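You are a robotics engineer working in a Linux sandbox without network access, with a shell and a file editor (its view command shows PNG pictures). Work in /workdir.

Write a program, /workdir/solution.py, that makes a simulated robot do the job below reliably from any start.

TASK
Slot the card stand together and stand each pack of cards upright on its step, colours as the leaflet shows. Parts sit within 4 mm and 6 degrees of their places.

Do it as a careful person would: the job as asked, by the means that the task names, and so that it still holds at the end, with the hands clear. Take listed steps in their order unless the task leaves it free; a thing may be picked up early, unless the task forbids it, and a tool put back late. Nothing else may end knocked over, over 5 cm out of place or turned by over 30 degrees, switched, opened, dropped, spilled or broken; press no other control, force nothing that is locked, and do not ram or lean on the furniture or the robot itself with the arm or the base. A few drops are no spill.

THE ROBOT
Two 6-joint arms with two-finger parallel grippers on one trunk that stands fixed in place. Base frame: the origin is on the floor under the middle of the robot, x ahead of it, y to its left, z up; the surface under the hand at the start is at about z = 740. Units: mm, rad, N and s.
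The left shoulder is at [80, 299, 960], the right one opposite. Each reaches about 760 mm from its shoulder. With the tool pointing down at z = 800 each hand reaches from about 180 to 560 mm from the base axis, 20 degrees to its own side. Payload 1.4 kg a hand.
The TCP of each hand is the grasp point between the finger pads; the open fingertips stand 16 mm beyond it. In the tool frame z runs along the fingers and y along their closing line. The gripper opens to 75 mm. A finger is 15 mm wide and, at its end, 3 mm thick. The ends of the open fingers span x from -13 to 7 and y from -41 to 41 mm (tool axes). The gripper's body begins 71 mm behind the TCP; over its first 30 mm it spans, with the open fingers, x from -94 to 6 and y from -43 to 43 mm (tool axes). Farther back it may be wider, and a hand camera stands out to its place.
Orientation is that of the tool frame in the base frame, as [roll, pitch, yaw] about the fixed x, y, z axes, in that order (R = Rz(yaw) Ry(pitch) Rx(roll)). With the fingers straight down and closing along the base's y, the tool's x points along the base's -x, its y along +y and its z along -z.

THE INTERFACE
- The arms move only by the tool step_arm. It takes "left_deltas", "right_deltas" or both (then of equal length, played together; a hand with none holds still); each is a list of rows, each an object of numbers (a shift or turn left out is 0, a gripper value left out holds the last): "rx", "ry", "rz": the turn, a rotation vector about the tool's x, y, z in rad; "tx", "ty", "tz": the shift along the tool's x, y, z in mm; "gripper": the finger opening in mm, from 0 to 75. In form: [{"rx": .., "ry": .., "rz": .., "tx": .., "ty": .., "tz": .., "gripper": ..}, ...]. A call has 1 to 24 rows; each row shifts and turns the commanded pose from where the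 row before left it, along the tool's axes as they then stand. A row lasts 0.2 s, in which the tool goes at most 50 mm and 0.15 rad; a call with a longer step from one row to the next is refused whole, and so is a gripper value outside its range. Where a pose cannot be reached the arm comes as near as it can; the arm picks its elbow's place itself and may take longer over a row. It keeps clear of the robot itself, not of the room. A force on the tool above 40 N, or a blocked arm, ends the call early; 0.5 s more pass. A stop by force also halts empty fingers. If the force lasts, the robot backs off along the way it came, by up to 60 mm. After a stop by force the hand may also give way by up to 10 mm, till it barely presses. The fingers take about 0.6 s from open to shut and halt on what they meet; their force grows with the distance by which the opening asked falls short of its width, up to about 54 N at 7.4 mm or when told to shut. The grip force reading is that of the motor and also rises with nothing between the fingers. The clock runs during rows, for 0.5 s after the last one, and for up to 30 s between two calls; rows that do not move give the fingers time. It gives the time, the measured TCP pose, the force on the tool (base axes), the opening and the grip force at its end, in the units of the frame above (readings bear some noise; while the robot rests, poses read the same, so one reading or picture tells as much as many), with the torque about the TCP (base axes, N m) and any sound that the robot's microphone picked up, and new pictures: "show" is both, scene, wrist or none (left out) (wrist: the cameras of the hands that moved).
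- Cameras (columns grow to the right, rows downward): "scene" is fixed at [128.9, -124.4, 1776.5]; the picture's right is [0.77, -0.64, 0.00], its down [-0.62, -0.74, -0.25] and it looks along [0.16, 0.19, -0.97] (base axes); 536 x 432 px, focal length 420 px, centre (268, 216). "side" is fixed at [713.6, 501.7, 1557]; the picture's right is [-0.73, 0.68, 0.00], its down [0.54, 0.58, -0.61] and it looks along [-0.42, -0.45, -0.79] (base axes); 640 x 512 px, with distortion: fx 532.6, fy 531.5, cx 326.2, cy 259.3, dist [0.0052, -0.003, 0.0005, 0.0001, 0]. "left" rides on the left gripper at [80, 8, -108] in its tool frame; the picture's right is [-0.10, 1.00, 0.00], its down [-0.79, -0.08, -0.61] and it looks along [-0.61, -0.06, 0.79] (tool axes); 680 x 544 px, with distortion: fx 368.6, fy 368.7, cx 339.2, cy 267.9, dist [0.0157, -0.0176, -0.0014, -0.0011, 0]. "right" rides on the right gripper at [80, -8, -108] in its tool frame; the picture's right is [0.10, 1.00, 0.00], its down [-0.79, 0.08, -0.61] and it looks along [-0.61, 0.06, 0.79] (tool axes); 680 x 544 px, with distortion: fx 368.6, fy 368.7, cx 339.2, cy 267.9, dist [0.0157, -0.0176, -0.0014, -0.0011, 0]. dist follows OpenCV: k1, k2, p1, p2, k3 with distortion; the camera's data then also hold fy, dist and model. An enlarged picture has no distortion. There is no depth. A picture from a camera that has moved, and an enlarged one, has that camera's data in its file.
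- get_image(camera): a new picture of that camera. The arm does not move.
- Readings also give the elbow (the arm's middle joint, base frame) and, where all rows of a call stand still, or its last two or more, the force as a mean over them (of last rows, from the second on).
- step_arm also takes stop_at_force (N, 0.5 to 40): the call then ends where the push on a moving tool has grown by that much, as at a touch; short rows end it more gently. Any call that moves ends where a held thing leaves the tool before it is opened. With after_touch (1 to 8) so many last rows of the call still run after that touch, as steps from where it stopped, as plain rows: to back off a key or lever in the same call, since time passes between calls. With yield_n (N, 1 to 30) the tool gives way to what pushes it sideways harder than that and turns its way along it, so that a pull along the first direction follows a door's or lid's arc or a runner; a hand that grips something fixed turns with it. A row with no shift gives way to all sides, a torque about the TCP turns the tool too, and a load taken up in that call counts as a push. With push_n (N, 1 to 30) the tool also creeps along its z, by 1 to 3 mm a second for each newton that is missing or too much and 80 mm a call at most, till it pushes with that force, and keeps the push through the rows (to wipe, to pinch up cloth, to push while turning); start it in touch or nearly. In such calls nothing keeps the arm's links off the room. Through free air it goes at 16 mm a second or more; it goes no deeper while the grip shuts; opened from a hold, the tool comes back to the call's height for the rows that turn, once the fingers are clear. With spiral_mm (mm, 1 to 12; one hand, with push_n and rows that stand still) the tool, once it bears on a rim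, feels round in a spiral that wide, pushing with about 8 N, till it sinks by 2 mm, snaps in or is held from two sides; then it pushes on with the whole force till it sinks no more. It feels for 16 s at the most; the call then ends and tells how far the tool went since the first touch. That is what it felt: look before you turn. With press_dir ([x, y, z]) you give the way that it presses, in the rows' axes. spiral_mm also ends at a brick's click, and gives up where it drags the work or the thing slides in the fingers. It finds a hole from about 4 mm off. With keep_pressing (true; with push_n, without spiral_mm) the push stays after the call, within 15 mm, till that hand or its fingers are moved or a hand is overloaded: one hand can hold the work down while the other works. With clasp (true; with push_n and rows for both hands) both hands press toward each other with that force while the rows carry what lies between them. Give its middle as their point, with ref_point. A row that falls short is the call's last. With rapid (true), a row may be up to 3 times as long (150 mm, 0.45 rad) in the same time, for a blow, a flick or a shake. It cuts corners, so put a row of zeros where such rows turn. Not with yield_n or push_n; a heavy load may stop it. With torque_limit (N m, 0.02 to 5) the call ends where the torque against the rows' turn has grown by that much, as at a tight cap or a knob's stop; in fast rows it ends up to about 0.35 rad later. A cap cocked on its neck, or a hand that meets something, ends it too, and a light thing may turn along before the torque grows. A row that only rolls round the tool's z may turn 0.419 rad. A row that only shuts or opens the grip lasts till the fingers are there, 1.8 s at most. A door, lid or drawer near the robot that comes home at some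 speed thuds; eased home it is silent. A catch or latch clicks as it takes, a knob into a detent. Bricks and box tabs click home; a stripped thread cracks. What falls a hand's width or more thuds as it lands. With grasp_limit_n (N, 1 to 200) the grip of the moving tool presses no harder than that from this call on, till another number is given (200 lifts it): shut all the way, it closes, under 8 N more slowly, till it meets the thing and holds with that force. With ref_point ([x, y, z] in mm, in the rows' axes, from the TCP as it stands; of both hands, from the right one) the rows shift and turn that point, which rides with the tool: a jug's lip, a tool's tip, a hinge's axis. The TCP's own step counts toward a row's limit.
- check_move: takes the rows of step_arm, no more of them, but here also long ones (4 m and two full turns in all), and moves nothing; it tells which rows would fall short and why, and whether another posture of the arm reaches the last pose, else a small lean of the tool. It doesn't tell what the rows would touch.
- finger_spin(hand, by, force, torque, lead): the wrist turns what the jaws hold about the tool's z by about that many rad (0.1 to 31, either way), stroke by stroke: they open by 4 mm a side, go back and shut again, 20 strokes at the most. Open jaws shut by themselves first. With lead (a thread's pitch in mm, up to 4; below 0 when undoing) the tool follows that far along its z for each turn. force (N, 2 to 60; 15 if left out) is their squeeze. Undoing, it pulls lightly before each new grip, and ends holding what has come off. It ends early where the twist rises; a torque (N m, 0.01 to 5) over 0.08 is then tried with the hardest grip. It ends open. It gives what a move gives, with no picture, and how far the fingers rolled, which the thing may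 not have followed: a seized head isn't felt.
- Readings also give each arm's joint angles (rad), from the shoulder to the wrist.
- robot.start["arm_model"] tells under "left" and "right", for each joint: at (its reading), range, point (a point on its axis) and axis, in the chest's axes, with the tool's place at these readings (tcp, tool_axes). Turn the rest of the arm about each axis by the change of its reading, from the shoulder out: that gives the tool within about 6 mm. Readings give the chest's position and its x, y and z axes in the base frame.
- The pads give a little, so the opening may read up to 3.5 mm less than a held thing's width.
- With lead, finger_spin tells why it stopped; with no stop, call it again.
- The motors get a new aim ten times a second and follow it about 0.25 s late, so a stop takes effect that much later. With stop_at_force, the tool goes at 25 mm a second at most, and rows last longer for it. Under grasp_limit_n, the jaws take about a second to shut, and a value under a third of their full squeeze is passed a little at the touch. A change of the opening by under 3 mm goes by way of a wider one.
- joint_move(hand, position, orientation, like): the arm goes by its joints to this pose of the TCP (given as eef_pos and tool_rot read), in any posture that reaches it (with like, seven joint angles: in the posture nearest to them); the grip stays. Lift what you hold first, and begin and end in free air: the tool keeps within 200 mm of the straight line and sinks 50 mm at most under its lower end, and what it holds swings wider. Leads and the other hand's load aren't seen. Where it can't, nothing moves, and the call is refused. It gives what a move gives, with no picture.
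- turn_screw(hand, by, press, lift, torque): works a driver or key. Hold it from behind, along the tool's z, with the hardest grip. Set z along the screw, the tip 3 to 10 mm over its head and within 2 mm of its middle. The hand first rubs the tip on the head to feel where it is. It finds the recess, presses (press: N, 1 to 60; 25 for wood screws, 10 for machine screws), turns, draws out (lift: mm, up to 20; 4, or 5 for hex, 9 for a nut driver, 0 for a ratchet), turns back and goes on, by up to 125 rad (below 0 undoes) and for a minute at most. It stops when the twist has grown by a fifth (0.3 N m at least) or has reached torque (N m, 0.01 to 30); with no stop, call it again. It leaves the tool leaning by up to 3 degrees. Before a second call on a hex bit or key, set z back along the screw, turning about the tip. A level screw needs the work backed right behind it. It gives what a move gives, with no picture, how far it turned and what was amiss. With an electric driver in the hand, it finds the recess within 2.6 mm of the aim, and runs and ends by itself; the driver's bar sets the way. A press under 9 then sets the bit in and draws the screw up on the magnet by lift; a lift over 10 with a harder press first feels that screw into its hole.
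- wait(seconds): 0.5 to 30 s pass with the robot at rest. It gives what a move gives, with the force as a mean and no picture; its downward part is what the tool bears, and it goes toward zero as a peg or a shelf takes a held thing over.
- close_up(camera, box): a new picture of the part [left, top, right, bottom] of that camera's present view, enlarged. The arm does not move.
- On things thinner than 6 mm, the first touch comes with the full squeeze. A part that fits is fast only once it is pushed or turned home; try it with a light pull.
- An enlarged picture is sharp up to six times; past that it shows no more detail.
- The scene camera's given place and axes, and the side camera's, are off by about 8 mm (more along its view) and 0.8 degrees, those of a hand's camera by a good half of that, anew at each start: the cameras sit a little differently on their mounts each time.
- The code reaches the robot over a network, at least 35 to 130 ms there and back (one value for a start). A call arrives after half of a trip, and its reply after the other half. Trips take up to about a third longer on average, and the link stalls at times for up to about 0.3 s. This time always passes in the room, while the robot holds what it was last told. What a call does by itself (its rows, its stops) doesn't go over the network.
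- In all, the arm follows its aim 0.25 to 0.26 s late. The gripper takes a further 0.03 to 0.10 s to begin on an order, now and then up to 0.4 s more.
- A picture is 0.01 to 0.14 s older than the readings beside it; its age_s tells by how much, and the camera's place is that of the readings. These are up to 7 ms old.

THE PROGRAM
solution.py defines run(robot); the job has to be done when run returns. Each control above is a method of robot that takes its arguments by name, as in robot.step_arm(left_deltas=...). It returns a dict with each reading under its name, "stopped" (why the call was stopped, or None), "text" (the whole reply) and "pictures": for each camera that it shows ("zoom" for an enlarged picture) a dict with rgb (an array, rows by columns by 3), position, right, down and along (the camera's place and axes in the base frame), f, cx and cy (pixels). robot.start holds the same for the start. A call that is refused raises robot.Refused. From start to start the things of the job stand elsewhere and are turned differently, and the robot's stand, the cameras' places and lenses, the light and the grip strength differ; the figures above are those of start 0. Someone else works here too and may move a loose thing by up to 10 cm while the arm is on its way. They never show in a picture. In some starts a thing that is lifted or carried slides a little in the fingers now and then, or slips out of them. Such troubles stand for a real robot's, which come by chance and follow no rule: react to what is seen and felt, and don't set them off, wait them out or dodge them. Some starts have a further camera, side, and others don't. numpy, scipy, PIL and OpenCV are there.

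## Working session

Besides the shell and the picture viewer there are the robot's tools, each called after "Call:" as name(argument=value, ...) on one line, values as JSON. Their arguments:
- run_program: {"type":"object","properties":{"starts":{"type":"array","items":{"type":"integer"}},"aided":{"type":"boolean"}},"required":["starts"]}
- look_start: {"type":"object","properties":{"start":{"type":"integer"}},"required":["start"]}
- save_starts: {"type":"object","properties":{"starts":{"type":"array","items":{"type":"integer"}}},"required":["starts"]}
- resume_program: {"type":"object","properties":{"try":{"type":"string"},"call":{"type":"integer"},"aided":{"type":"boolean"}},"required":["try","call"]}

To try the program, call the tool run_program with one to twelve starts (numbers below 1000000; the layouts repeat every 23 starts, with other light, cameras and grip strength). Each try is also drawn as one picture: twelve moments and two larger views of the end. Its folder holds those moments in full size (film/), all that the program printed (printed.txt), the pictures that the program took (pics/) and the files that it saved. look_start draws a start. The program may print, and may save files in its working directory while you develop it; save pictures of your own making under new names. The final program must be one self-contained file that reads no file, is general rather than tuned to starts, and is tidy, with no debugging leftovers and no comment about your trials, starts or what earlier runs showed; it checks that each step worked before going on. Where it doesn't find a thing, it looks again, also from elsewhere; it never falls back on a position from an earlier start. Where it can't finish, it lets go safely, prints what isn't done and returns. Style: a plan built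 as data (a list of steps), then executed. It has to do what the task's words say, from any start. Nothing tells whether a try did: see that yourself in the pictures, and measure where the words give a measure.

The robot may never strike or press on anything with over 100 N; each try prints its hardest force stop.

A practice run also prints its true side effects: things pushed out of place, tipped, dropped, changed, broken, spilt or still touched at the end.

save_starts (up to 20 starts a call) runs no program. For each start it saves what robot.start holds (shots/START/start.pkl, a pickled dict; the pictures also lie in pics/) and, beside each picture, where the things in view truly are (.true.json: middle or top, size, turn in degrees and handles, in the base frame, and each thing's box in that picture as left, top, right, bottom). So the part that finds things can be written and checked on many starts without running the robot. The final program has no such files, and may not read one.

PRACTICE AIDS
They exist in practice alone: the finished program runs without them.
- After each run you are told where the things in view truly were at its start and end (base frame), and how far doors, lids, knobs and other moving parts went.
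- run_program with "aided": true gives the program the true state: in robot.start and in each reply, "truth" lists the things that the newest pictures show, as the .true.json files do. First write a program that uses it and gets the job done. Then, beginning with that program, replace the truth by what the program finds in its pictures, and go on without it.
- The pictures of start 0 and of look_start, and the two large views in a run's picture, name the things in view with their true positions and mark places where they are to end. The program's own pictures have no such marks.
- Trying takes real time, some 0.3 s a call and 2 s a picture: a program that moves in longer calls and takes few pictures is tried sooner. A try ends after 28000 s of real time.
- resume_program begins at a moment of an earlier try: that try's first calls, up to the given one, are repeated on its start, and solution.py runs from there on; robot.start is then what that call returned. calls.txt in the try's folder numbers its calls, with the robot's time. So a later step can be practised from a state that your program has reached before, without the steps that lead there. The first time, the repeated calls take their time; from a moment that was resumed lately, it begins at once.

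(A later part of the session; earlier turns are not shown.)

```bash
cd /workdir && cat > dev/sagstat.py <<'E'
import sys,glob,re,numpy as np
np.set_printoptions(precision=1,suppress=True,linewidth=200)
seqs=[];S=[]
for r in sys.argv[1:]:
  for f in glob.glob('runs/%s*/log.txt'%r):
    cur=[]
    for l in open(f):
        if 'settle' in l and l.startswith('['):
            m=float(l.split('settle')[1].split()[1]); s=[float(x) for x in re.findall(r'\[([^\]]*)\]',l)[1].split()]
            cur.append((m,f,l.split()[0])); S.append(s)
        elif cur: seqs.append(cur); cur=[]
S=np.array(S); print(len(S)); print(np.percentile(S,[0,0.1,1,50,99,99.9,100],axis=0))
for k in range(3):
    v=[s[k][0] for s in seqs if len(s)>k]; print(k,len(v),np.percentile(v,[50,90,99,100]))
for s in seqs:
    if len(s)>1 and max(x[0] for x in s[1:])>4.5: print([x[0] for x in s],s[0][1:])
E
python3 dev/sagstat.py 024 027; echo; python3 dev/sagstat.py 030 | tail -22
```

```text
1570
[[-15.6 -36.  -83.1 -48.5 -25.4 -16.7]
 [-14.7 -28.1 -54.3 -36.4 -20.3 -14.2]
 [-10.6 -19.8 -30.3 -23.5 -14.6 -10.2]
 [ -0.    3.1   5.   -0.9  -0.2  -0.1]
 [  5.8  22.8  44.8  25.9  13.3   9.8]
 [ 10.4  53.9  61.8  36.1  23.3  14.7]
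 [ 10.9  73.7  65.1  50.8  33.2  16.2]]
0 1219 [ 2.   4.5  8.4 29.9]
1 277 [ 2.   6.2 12.3 15.5]
2 71 [ 2.4  4.8 10.3 10.4]
[4.41, 2.0, 4.82, 2.22] ('runs/024_start91/log.txt', '[46')
[6.43, 6.22] ('runs/024_start91/log.txt', '[394')
[3.45, 10.34, 10.41] ('runs/024_start70/log.txt', '[46')
[4.06, 7.7] ('runs/024_start70/log.txt', '[406')
[7.09, 5.39, 4.75] ('runs/024_start70/log.txt', '[483')
[2.97, 8.21, 1.15] ('runs/024_start74/log.txt', '[48')
[4.41, 1.5, 10.19, 2.35] ('runs/024_start86/log.txt', '[53')
[6.9, 6.33] ('runs/024_start86/log.txt', '[286')
[4.05, 6.55] ('runs/024_start86/log.txt', '[369')
[4.14, 8.09] ('runs/024_start86/log.txt', '[407')
[4.41, 7.15, 6.88] ('runs/024_start86/log.txt', '[492')
[8.36, 4.84, 2.66] ('runs/024_start86/log.txt', '[528')
[1.42, 7.57, 1.77] ('runs/024_start90/log.txt', '[47')
[7.06, 3.5, 5.86, 1.58] ('runs/024_start90/log.txt', '[69')
[3.57, 9.78, 1.67] ('runs/024_start84/log.txt', '[47')
[6.15, 6.17] ('runs/024_start84/log.txt', '[325')
[7.68, 10.77] ('runs/024_start84/log.txt', '[391')
[3.69, 12.16, 1.68] ('runs/024_start78/log.txt', '[47')
[4.19, 6.36] ('runs/024_start78/log.txt', '[293')
[17.35, 7.47] ('runs/024_start78/log.txt', '[412')
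[1.64, 5.6, 1.36] ('runs/024_start87/log.txt', '[45')
[1.82, 9.44, 1.48] ('runs/024_start87/log.txt', '[67')
[1.99, 5.97, 2.75] ('runs/027_start114/log.txt', '[45')
[3.1, 4.9, 2.81] ('runs/027_start114/log.txt', '[286')
[1.74, 10.19, 1.78] ('runs/027_start97/log.txt', '[49')
[1.14, 11.43, 1.49] ('runs/027_start99/log.txt', '[52')
[2.31, 8.33, 2.15] ('runs/027_start107/log.txt', '[45')
[18.47, 14.98] ('runs/027_start107/log.txt', '[350')
[5.53, 6.02] ('runs/027_start107/log.txt', '[355')
[6.28, 15.54] ('runs/027_start107/log.txt', '[425')
[14.64, 5.55] ('runs/027_start107/log.txt', '[429')
[3.02, 5.62, 1.95] ('runs/027_start105/log.txt', '[266')
[0.8, 10.54, 0.95] ('runs/027_start109/log.txt', '[48')
[7.11, 6.25] ('runs/027_start109/log.txt', '[328')
[6.68, 5.36] ('runs/027_start109/log.txt', '[396')
[1.12, 12.84, 3.91] ('runs/027_start93/log.txt', '[48')
[2.39, 11.59, 3.58] ('runs/027_start92/log.txt', '[45')
[5.5, 5.05, 2.01] ('runs/027_start92/log.txt', '[520')
[2.65, 8.03, 3.07] ('runs/027_start95/log.txt', '[49')
[8.0, 6.52] ('runs/027_start95/log.txt', '[483')
[3.56, 7.66, 1.4] ('runs/027_start102/log.txt', '[47')
[1.34, 4.52, 3.92] ('runs/027_start102/log.txt', '[68')
[7.2, 5.43, 1.13] ('runs/027_start102/log.txt', '[271')
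[2.88, 5.15, 5.5] ('runs/027_start102/log.txt', '[312')
[6.13, 6.49, 3.34] ('runs/027_start102/log.txt', '[316')
[4.83, 3.92, 6.86] ('runs/027_start102/log.txt', '[354')
[5.13, 6.49, 4.4] ('runs/027_start102/log.txt', '[370')

2 16 [17.6 25.9 30.  30.7]
[3.09, 4.92, 6.14] ('runs/030_start20/log.txt', '[40')
[19.26, 18.93, 18.98] ('runs/030_start20/log.txt', '[244')
[18.32, 16.5, 15.5] ('runs/030_start20/log.txt', '[251')
[24.61, 20.93, 19.66] ('runs/030_start20/log.txt', '[258')
[7.04, 5.36] ('runs/030_start4/log.txt', '[455')
[7.52, 4.78] ('runs/030_start4/log.txt', '[459')
[27.97, 19.79, 22.35] ('runs/030_start4/log.txt', '[546')
[12.11, 27.15, 13.51] ('runs/030_start4/log.txt', '[553')
[19.77, 25.47, 18.56] ('runs/030_start4/log.txt', '[560')
[21.97, 23.8, 14.37] ('runs/030_start4/log.txt', '[569')
[32.56, 16.7, 24.16] ('runs/030_start4/log.txt', '[579')
[29.78, 23.46, 30.71] ('runs/030_start4/log.txt', '[648')
[32.95, 39.6, 25.88] ('runs/030_start4/log.txt', '[661')
[34.9, 22.36, 25.96] ('runs/030_start4/log.txt', '[676')
[19.84, 20.4] ('runs/030_start4/log.txt', '[692')
[128.65, 126.36] ('runs/030_start4/log.txt', '[721')
[123.18, 124.29] ('runs/030_start4/log.txt', '[731')
[19.15, 17.32, 16.69] ('runs/030_start13/log.txt', '[508')
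[18.1, 14.42, 13.0] ('runs/030_start13/log.txt', '[515')
[30.44, 29.07] ('runs/030_start14/log.txt', '[469')
[35.05, 30.99] ('runs/030_start14/log.txt', '[485')
```

```bash
cd /workdir && awk '/^\[(34[0-9]|35[0-9]|36[0-5]|41[5-9]|42[0-9]|43[0-9]) /' runs/027_start107/log.txt | cut -c1-170; grep -n -B6 -A6 "settle.* 29.9" runs/02[47]*/log.txt | cut -c1-200
```

```text
[340 768s 539s]    settle left 4.43 sag [-0.14 -1.47 -6.85  3.64  1.06  9.72]
[341 768s 541s]    shot 100 [0.8] [437 351 107 102]
[341 768s 541s]    located left moved [-3.61  4.79 -6.32 -1.26 -0.18  0.89] prior [3.6  3.36 3.23 0.62 0.59 0.66] [0.8  0.95]
[341 768s 541s] TROUBLE the slat is not where it should be
[342 772s 542s]    travel left via 0 checks 0 ends [25.82 60.  ] goal [ 0.71 -0.3   1.86  1.19  0.04  0.19] 32
[343 776s 544s]    travel right via 0 checks 0 ends [60. 60.] goal [-0.77 -0.24  1.83  1.22 -0.1  -0.27] 32
[346 779s 547s]    shot 101 [0.94] [823 773]
[346 779s 548s]   grasp ((0, (0, 0, 52)), -1.5707963267948966, 45) slack 0.52 reach 0.07 cost 4.8 free 4.0
[346 779s 548s]    travel left via 0 checks 0 ends [60.   24.75] goal [-0.16  1.15  0.51  1.24  0.73  1.38] 32
[348 786s 551s]    shot 102 [0.76] [424 324  76  66]
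[348 786s 551s]    located left moved [-2.22  2.68 -4.84 -1.15 -0.12  0.85] prior [3.48 3.29 3.13 0.6  0.57 0.64] [0.76 0.87]
[350 794s 554s]    settle left 18.47 sag [  0.9    6.43  38.09 -21.93  -0.11  -3.09]
[352 800s 556s]    settle left 14.98 sag [ 3.42 -0.76  4.26 -4.3   2.69  5.93]
[353 800s 557s]    shot 103 [0.82] [428 349 109 100]
[353 800s 557s]    located left moved [-1.81 -1.66  1.06  0.11 -0.02  0.2 ] prior [3.61 3.37 3.23 0.62 0.59 0.66] [0.82 0.92]
[355 810s 561s]    settle left 5.53 sag [-1.01 10.88 -6.27  6.37  0.28  1.49]
[356 815s 562s]    settle left 6.02 sag [-0.02  3.95 -7.19 -0.    0.22  8.89]
[357 817s 563s]   gripped 5.1 q [-0.16  1.31  0.5   1.17  0.74  1.38]
[360 824s 568s]    viewpoint right 220 32 340 0
[360 824s 568s]    travel right via 0 checks 0 ends [60. 60.] goal [ 0.41 -0.16  1.5   1.21 -0.17 -0.15] 32
[362 827s 570s]    shot 104 [0.92] [258 237]
[362 827s 570s]    located right moved [ 0.66  0.08  1.83  0.25  0.22 -0.03] prior [3.45 3.1  2.94 0.65 0.69 0.68] [0.92]
[362 827s 571s]    travel left via 1 checks 1 ends [60.   30.81] goal [-0.65  0.69  0.76  1.1   0.56  0.74] 32
[364 830s 573s]    shot 105 [0.98] [467 458 175 173]
[364 830s 573s]    hold moved [-0.61  2.02 -3.69  0.79 -0.07  0.18] base [406.85 -55.22] 0.42
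[364 830s 573s]   watch [-12.23   6.12  72.4    1.59   1.72   0.04] F [-1.7  0.9 -1.8]
[421 970s 674s]    shot 119 [0.76] [930 708 226 221]
[421 970s 674s]   watch [-1.22 -1.17 -1.19  0.39  1.28  0.27] F [ 0.9  1.1 -0.1]
[421 970s 674s]   rests [-2.62  0.04  0.31  0.39  1.28  0.27]
[421 970s 674s] STEP stand its pack on step 2
[421 970s 676s]   grasp ((0, (0, 0, 75)), 1.5707963267948966, 15) slack 0.34 reach 0.08 cost 4.0 free 1.9
[421 970s 677s]    travel right via 2 checks 130 ends [26.37 27.04] goal [-0.05  1.12  0.5   1.44 -0.27 -1.66] 32
[423 978s 680s]    shot 120 [0.82] [586 516  74  61]
[423 978s 680s]    located right moved [-2.09  0.01  0.97 -0.02 -0.28 -0.02] prior [5.7  5.98 6.4  1.35 1.14 1.  ] [0.88 0.82]
[425 985s 683s]    settle right 6.28 sag [-5.61 18.08 -3.98 -1.9  -3.09 -1.97]
[426 990s 685s]    settle right 15.54 sag [ -2.55   4.24 -28.21   4.27  -3.63   4.43]
[427 990s 686s]    shot 121 [0.9] [596 534  86  77]
[427 990s 686s]    located right moved [ 1.44  0.13 -0.6  -0.07  0.22  0.02] prior [3.74 3.34 2.95 0.61 0.61 0.69] [0.9 0.9]
[429 1000s 689s]    settle right 14.64 sag [ -3.23  33.45 -36.91  13.98  -5.14   4.77]
[431 1006s 691s]    settle right 5.55 sag [ -3.59  16.2  -22.57  10.49  -5.37  -3.31]
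[432 1007s 692s]   gripped 11.6 q [-0.06  1.22  0.49  1.41 -0.27 -1.66]
[435 1016s 697s]    viewpoint left 141 32 340 0
[435 1016s 698s]    travel left via 0 checks 0 ends [60. 60.] goal [-1.04 -0.19  1.69  0.99 -0.24 -0.4 ] 32
[437 1017s 699s]    shot 122 [0.76] [479 363]
[437 1017s 699s]    located left moved [ 2.88 -0.83 -0.27 -0.01 -0.96  0.55] prior [3.54 3.37 2.84 0.63 0.67 0.74] [0.76]
[437 1017s 700s]    travel right via 1 checks 43 ends [37.13 30.63] goal [ 0.65  0.46  1.08  1.44 -0.21 -0.93] 32
[439 1022s 705s]    shot 123 [0.77] [674 519 247 241]
[439 1022s 705s]    hold moved [ 3.76 -0.6  -4.29 -0.78  0.13 -0.45] base [406.07 -55.06] 0.59
[439 1022s 705s]   watch [-0.15 -3.33 93.3   0.29 -0.86 -0.48] F [-2.2 -1.  -1.7]
runs/024_start74/log.txt-437-[387 889s 702s]    TEXT ['stops so far: 3', 'stopped in row 23 (left hand): the arm was blocked (hand on something outside); the commanded pose is now the measured one']
runs/024_start74/log.txt-438-[387 889s 702s] TROUBLE the left arm did not get there: stopped in row 23 (left hand): the arm was blocked (hand on something outside); the commanded pose is now the measu
runs/024_start74/log.txt-439-[387 889s 702s]    travel left via 0 checks 0 ends [60. 60.] goal [0.06 0.82 0.86 1.54 0.33 2.07] 32
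runs/024_start74/log.txt-440-[388 890s 704s]    TEXT ['stops so far: 3']
runs/024_start74/log.txt-441-[389 896s 711s]    TEXT ['stops so far: 3']
runs/024_start74/log.txt-442-[390 900s 714s]    TEXT ['stops so far: 3']
runs/024_start74/log.txt:443:[390 900s 714s]    settle left 29.92 sag [ -7.76  68.52 -51.91 -48.48  33.22   6.72]
runs/024_start74/log.txt-444-[391 906s 719s]    TEXT ['stops so far: 3']
runs/024_start74/log.txt-445-[392 907s 720s]    TEXT ['stops so far: 3']
runs/024_start74/log.txt-446-[392 907s 720s]    settle left 9.93 sag [ -4.8   73.66 -41.35 -34.14  26.83   7.09]
runs/024_start74/log.txt-447-[393 911s 723s]    TEXT ['stops so far: 3']
runs/024_start74/log.txt-448-[393 911s 723s]   put back 0 [-3.89  1.05  1.78 -0.07  0.66  0.67] [-3.  -0.4 -1.1]
runs/024_start74/log.txt-449-[394 912s 723s]    TEXT ['stops so far: 3']
```

```bash
cd /workdir && for r in 017 018 019 02[0-7]; do python3 dev/rep.py "$r" 2>/dev/null | grep -E "^start|TRUE move|TROUBLE" | cut -c1-150 | awk '/^start/{h=$1; next} {print h, $0}' | awk '{k=$1; c[k]++; if (c[k]<=4) print}'; done | cut -c1-170
```

```text
start46      see that all is in place [505 1165s 968s] TROUBLE the pack on step 5 is out of its place
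start46      see that all is in place [508 1167s 971s] TROUBLE the pack on step 5 is out of its place
start46      see that all is in place [511 1169s 974s] TROUBLE the pack on step 5 is out of its place
start46      see that all is in place [514 1171s 976s] TROUBLE the pack on step 5 is out of its place
start48      see that all is in place [510 1172s 974s] TROUBLE the pack on step 5 is out of its place
start48      see that all is in place [513 1174s 977s] TROUBLE the pack on step 5 is out of its place
start48      see that all is in place [516 1176s 979s] TROUBLE the pack on step 5 is out of its place
start48      see that all is in place [519 1178s 982s] TROUBLE the pack on step 5 is out of its place
start50      stand its pack on step 5 [450 1020s 865s] TROUBLE the pack tray is not where it should be
start50      see that all is in place [491 1123s 958s] TROUBLE the pack on step 3 is out of its place
start50      see that all is in place [494 1126s 963s] TROUBLE the pack on step 3 is out of its place
start50      see that all is in place [497 1128s 967s] TROUBLE the pack on step 3 is out of its place
start51       set out the base [37 44s 45s] TROUBLE the base is not where it should be
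start51      stand its pack on step 5 [474 1088s 917s] TROUBLE the pack slipped out of the fingers
start51      stand its pack on step 5 [478 1091s 920s] TROUBLE the base is not where it should be
start51      stand its pack on step 5 [487 1108s 936s] TROUBLE the base is not where it should be
start56      stand its pack on step 2 [386 917s 753s] TROUBLE the pack tray is not where it should be
start4       slot in cheek 2 [143 282s 442s] TROUBLE injected
start4       slot in cheek 2 [145 284s 448s] TROUBLE injected
start4       slot in cheek 2 [147 286s 453s] TROUBLE injected
start4       slot in cheek 2 [149 287s 458s] TROUBLE injected
start14       slot in slat 2 [172 360s 521s] TROUBLE injected
start14       slot in slat 2 [176 363s 528s] TROUBLE injected
start14       slot in slat 2 [180 366s 532s] TROUBLE injected
start14       slot in slat 2 [184 369s 536s] TROUBLE injected
start20      stand its pack on step 2 [411 893s 1152s] TROUBLE injected
start20      stand its pack on step 2 [415 897s 1157s] TROUBLE injected
start20      stand its pack on step 2 [419 900s 1161s] TROUBLE injected
start20      stand its pack on step 2 [423 903s 1165s] TROUBLE injected
```

```bash
cd /workdir && for f in runs/0{0[5-9],1[0-9],2[0-9]}_*/log.txt; do awk -v f=$f '/STEP/{sub(/.*STEP/,""); st=$0} /TROUBLE|LOST/ && !/injected/ {n++; if(n<=3) print f, "|" st "|", substr($0,1,110)} /TRUE move/ && (st !~ /base/ || /tray/) {print f, "|" st "|", substr($0,1,130)}' $f; done | sed 's/runs\///; s/\/log.txt//' | cut -c1-190 | grep -v "step . is out of"
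```

```text
015_start21 | slot in slat 2 from the front| [225 491s 453s] TRUE move card stand base [359.  59. 750. -90.] [358.  62. 749. -90.]
016_start1 | stand its pack on step 2| [395 974s 2300s] TRUE move card pack tray [ 513. -234.  756.  -78.] [ 510. -234.  756.  -78.]
016_start19 | set out the base| [44 73s 72s] TROUBLE the base slipped out of the fingers
017_start50 | stand its pack on step 5| [450 1020s 865s] TROUBLE the pack tray is not where it should be
017_start51 | set out the base| [37 44s 45s] TROUBLE the base is not where it should be
017_start51 | stand its pack on step 5| [474 1088s 917s] TROUBLE the pack slipped out of the fingers
017_start51 | stand its pack on step 5| [478 1091s 920s] TROUBLE the base is not where it should be
017_start56 | stand its pack on step 2| [386 917s 753s] TROUBLE the pack tray is not where it should be
022_start14 | slot in slat 3| [234 476s 766s] TROUBLE there is no free way for the left arm
022_start14 | slot in slat 3| [234 476s 768s] TROUBLE there is no free way for the left arm
022_start14 | slot in slat 3| [234 476s 771s] TROUBLE there is no free way for the left arm
022_start20 | find the things and read the leaflet| [25 26s 48s] TROUBLE the base is not where it should be
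024_start74 | slot in slat 6| [369 839s 643s] TROUBLE the slat does not come to its place
024_start74 | slot in slat 6| [374 852s 657s] TROUBLE the base is not where it should be
024_start74 | slot in slat 6| [381 861s 674s] TROUBLE the right hand finds no place to look from
024_start80 | slot in slat 4| [283 599s 461s] TROUBLE the slat does not come to its place
024_start80 | slot in slat 4| [322 692s 554s] TROUBLE the slat does not come to its place
024_start80 | slot in slat 4| [363 790s 649s] TROUBLE the slat does not come to its place
024_start83 | slot in cheek 1| [68 122s 98s] TROUBLE the cheek slipped out of the fingers
024_start83 | slot in cheek 1| [72 126s 102s] TROUBLE the base is not where it should be
024_start83 | slot in cheek 1| [79 135s 112s] TROUBLE the left hand finds no place to look from
027_start107 | slot in slat 6| [341 768s 541s] TROUBLE the slat is not where it should be
027_start97 | stand its pack on step 5| [507 1141s 835s] TROUBLE the pack slipped out of the fingers
027_start97 | stand its pack on step 5| [514 1152s 842s] TROUBLE the pack has fallen where it cannot be taken up
027_start97 | stand its pack on step 5| [518 1158s 847s] TROUBLE the pack has fallen where it cannot be taken up
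027_start99 | slot in slat 1| [148 316s 222s] TROUBLE the right arm did not get there: out of reach
027_start99 | stand its pack on step 3| [436 971s 679s] TROUBLE the base is not where it should be
029_start1 | stand its pack on step 4| [482 1112s 782s] TRUE move card pack tray [ 513. -234.  756.  -78.] [ 510. -234.  756.  -78.]
029_start11 | slot in slat 6| [296 631s 444s] TROUBLE the fingers missed the slat
029_start11 | slot in slat 6| [307 664s 460s] TRUE move slat tray [400. 305. 756. -90.] [403. 305. 756. -90.]
029_start11 | slot in slat 6| [312 674s 466s] TROUBLE the fingers missed the slat
029_start11 | slot in slat 6| [327 710s 485s] TROUBLE the fingers missed the slat
029_start11 | slot in slat 6| [354 783s 521s] TRUE move slat tray [403. 305. 756. -90.] [406. 305. 756. -90.]
029_start8 | slot in slat 6| [300 656s 472s] TRUE move slat tray [496. 269. 756. -95.] [500. 268. 756. -94.]
029_start8 | stand its pack on step 3| [410 917s 670s] TROUBLE the fingers missed the pack
029_start8 | stand its pack on step 3| [425 953s 689s] TROUBLE the fingers missed the pack
029_start8 | stand its pack on step 3| [440 988s 708s] TROUBLE the fingers missed the packawk: fatal: cannot open file `runs/00[5-9]_*/log.txt' for reading: No such file or directory
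```

```bash
cd /workdir && awk '/^\[(49[5-9]|50[0-9]|51[0-4]) /' runs/027_start97/log.txt | cut -c1-260; echo; awk '/^\[(46[0-9]|47[0-5]) /' runs/017_start51/log.txt | cut -c1-260; echo; awk '/^\[(6[0-9]) /' runs/024_start83/log.txt | cut -c1-260; echo;  awk '/^\[(14[5-9]|15[0-2]|43[3-9]|44[0-4]) /' runs/027_start99/log.txt | cut -c1-260
```

```text
[496 1113s 820s]    settle right 5.32 sag [-2.55  0.03  4.68 -9.28  0.44 -2.78]
[497 1118s 822s]    settle right 0.76 sag [-2.9   1.01  2.97 -7.61  0.76 -3.33]
[498 1118s 823s]    shot 143 [0.8] [520 417 118 114]
[498 1118s 823s]    located right moved [ 1.28 -0.38 -0.56  0.07 -0.1   0.08] prior [3.36 3.27 3.01 0.6  0.58 0.64] [0.8  0.97]
[500 1127s 826s]    settle right 0.99 sag [ -2.72   0.58   4.35 -10.9    1.14  -1.67]
[501 1128s 827s]   gripped 11.6 q [ 0.15  0.79  1.44  0.72 -0.77 -1.25]
[504 1136s 832s]    viewpoint left 141 30 338 2
[504 1136s 832s]    travel left via 0 checks 0 ends [60. 60.] goal [-0.53 -0.37  1.5   1.32  0.12  0.08] 32
[506 1137s 834s]    shot 144 [0.95] [409 389]
[506 1137s 834s]    located left moved [ 1.14 -1.38  1.13  0.35 -0.07  0.23] prior [3.13 2.85 2.55 0.58 0.59 0.66] [0.95]
[506 1137s 834s]    travel right via 1 checks 7 ends [60.   30.44] goal [ 0.69  0.57  0.75  1.24 -0.58 -0.66] 32
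[507 1141s 835s]    TEXT ['heard: thud', 'stopped in row 10 (right hand): the held thing left the tool; the commanded pose is now the measured one']
[507 1141s 835s] TROUBLE the pack slipped out of the fingers
[509 1143s 836s]    travel left via 0 checks 0 ends [60. 60.] goal [ 0.74 -0.26  1.84  1.19  0.11  0.25] 32
[510 1146s 837s]    viewpoint right -163 55 380 0
[510 1146s 837s]    travel right via 0 checks 0 ends [60. 60.] goal [0.28 0.09 1.74 1.1  0.   0.13] 32
[512 1149s 840s]    shot 145 [0.93] [652 607]
[512 1149s 840s]    located right moved [ 2.34  1.28 -0.15  0.19  0.14 -0.06] prior [3.32 3.15 2.66 0.6  0.6  0.66] [0.93]
[512 1149s 840s]    shot 146 [0.17 0.18 0.15 0.19] [122  23]
[512 1149s 840s]    viewpoint right -129 55 381 0
[512 1149s 840s]    travel right via 0 checks 0 ends [60.   50.58] goal [0.88 0.25 1.56 1.11 0.   0.15] 32
[514 1152s 842s]    shot 147 [0.95] [679 643]
[514 1152s 842s]    located right moved [1.88 0.44 1.12 0.43 0.42 0.34] prior [3.86 3.24 3.27 0.73 0.82 0.7 ] [0.95]
[514 1152s 842s]    shot 148 [0. 0. 0. 0.] [0 0]
[514 1152s 842s] TROUBLE the pack has fallen where it cannot be taken up
[514 1152s 842s]    viewpoint right -163 55 380 0
[514 1152s 842s]    travel right via 0 checks 0 ends [56.37 60.  ] goal [ 0.28  0.09  1.73  1.1  -0.    0.13] 32

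[460 1046s 885s]    viewpoint left 140 32 340 0
[460 1046s 885s]    travel left via 0 checks 0 ends [60. 60.] goal [-0.52 -0.29  1.47  1.32  0.14  0.05] 32
[462 1047s 887s]    shot 139 [0.93] [418 389]
[462 1047s 887s]    located left moved [ 1.73 -0.82  2.01  0.15  0.31  0.06] prior [3.38 3.01 2.82 0.64 0.67 0.68] [0.93]
[462 1047s 887s]    travel right via 1 checks 11 ends [60.   30.43] goal [ 0.68  0.67  0.57  1.35 -0.59 -0.68] 32
[464 1050s 891s]    shot 140 [0.9] [626 562 263 261]
[464 1050s 891s]    hold moved [  0.58   2.96 -32.     0.09  -0.08  -0.59] base [357.02  71.71] 0.08
[464 1050s 891s]   watch [-7.38  0.74 65.    0.22  0.01 -0.45] F [0.8 0.4 0.1]
[466 1057s 895s]    settle right 4.66 sag [-3.74 -4.15 25.67 -2.37  6.05  0.54]
[467 1062s 898s]    settle right 6.29 sag [ -2.48   1.08  38.39 -10.64   9.54  -0.86]
[468 1067s 902s]    settle right 2.3 sag [-1.86  7.52 20.91  0.18  8.32 -0.81]
[469 1067s 903s]    shot 141 [0.89] [716 638 296 286]
[469 1067s 903s]    hold moved [-2.23  0.92 -0.56 -0.04  1.13  0.06] base [356.34  71.71] 0.06
[469 1067s 903s]   watch [-5.61  1.34 73.36  0.05 -0.32  0.19] F [-0.3  0.5 -1.4]
[470 1073s 905s]    settle right 5.53 sag [-3.34 -0.42 16.54  2.04  5.71  1.31]
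[471 1078s 909s]    settle right 3.64 sag [-2.89 -0.5  29.49 -7.52  6.17  3.43]
[472 1084s 912s]    settle right 2.89 sag [ -0.3   -3.95  30.78 -10.32   5.95   3.89]
[473 1084s 913s]    shot 142 [0.9] [739 663 294 287]
[473 1084s 913s]    hold moved [ 0.41  0.06 -0.51  0.66  0.13  0.03] base [355.97  71.68] 0.04
[473 1084s 913s]   watch [-2.99  1.78 73.49  0.91 -1.12  0.24] F [2.7 1.3 0.8]
[474 1088s 917s]    TEXT ['stopped in row 18 (right hand): the held thing left the tool; the commanded pose is now the measured one']
[474 1088s 917s] TROUBLE the pack slipped out of the fingers

[61 109s 85s]    settle right 1.14 sag [ 0.06  0.21  4.1   1.43 -1.16  0.27]
[62 110s 86s]   gripped 5.5 q [-0.02  0.57  1.54  0.76  0.01 -0.05]
[65 116s 92s]    viewpoint left 139 30 346 -3
[65 116s 92s]    travel left via 0 checks 0 ends [38.57 58.55] goal [-0.93 -0.37  2.28  0.57 -0.07 -0.31] 32
[67 119s 95s]    shot 24 [0.96] [168 161]
[67 119s 95s]    located left moved [ 2.82  0.58  2.18 -0.83  0.12  0.19] prior [7.18 5.61 4.69 1.23 1.4  0.96] [0.96]
[67 119s 96s]    travel right via 2 checks 86 ends [33.99 40.  ] goal [0.67 0.53 1.4  1.   0.17 0.61] 32
[68 122s 98s]    TEXT ['heard: thud', 'stopped in row 10 (right hand): the held thing left the tool; the commanded pose is now the measured one']
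[68 122s 98s] TROUBLE the cheek slipped out of the fingers

[147 315s 222s]    viewpoint right 220 32 340 0
[147 315s 222s]    travel right via 0 checks 0 ends [59.93 60.  ] goal [ 0.64 -0.87  2.35  1.08 -0.05 -0.01] 32
[148 316s 222s]    TEXT ["right hand out of reach, approached as far as the arm can: row 2 (row 2: the arm would meet the robot's body; short by 7.0 mm and 0.0 rad)"]
[148 316s 222s] TROUBLE the right arm did not get there: out of reach
[148 316s 222s]    viewpoint right 220 32 340 0
[148 316s 222s]    travel right via 0 checks 0 ends [60. 60.] goal [ 0.64 -0.87  2.35  1.08 -0.05 -0.01] 32
[150 318s 224s]    shot 48 [0.9] [472 427]
[150 318s 224s]    located right moved [-1.11 -0.75 -1.8  -0.02 -0.51  0.07] prior [4.53 3.83 3.19 0.78 0.9  0.83] [0.9]
[150 318s 224s]    travel left via 1 checks 14 ends [43.18 31.93] goal [-1.05  0.67  1.22  1.    0.13  0.52] 32
[152 321s 227s]    shot 49 [0.91] [507 461 173 171]
[152 321s 227s]    hold moved [ 2.9  -0.15 -1.28  0.15 -0.03 -0.02] base [359.72 -93.49] 0.12
[152 321s 227s]   watch [-4.41  0.48 88.71 -0.63 -0.11 -0.02] F [-2.1  5.7 -1.9]
[434 970s 677s]    viewpoint left 140 32 340 0
[434 970s 677s]    travel left via 0 checks 0 ends [60. 60.] goal [-1.15 -0.12  1.54  1.13 -0.26 -0.47] 32
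[436 971s 679s]    shot 122 [0.61 0.61 0.61 0.61] [473 289]
[436 971s 679s]    located left moved [ 3.67 -0.83  0.43 -0.09  0.09  0.26] prior [3.45 3.28 2.86 0.64 0.67 0.71] [0.61]
[436 971s 679s] TROUBLE the base is not where it should be
[436 971s 680s]    travel left via 0 checks 0 ends [60. 60.] goal [ 0.72 -0.24  1.83  1.19  0.07  0.22] 32
[437 976s 683s]    travel right via 0 checks 0 ends [47. 60.] goal [-0.69 -0.16  1.6   1.38 -0.08 -0.24] 32
[440 980s 689s]    shot 123 [0.84] [895 750]
[440 980s 689s]    viewpoint left 140 32 340 0
[440 980s 690s]    travel left via 0 checks 0 ends [60. 60.] goal [-1.13 -0.13  1.54  1.13 -0.25 -0.45] 32
[442 987s 694s]    shot 124 [0.63 0.63 0.63 0.63] [516 326]
[442 987s 694s]    located left moved [ 2.76  2.    0.71 -0.13  0.17  0.12] prior [3.47 3.26 2.87 0.64 0.68 0.7 ] [0.63]
[442 987s 695s]    travel right via 1 checks 38 ends [60.   30.63] goal [ 0.59  0.3   1.25  1.43 -0.3  -1.02] 32
[444 993s 700s]    shot 125 [0.69 0.69 0.69 0.69] [743 509 232 230]
[444 993s 700s]    hold moved [ 2.39  0.52 -1.86 -0.05 -1.06 -0.87] base [355.49 -90.96] 0.28
[444 993s 700s]   watch [ 4.57  0.8  98.77  0.51 -2.32 -1.97] F [ 1.4  0.1 -0.7]
```

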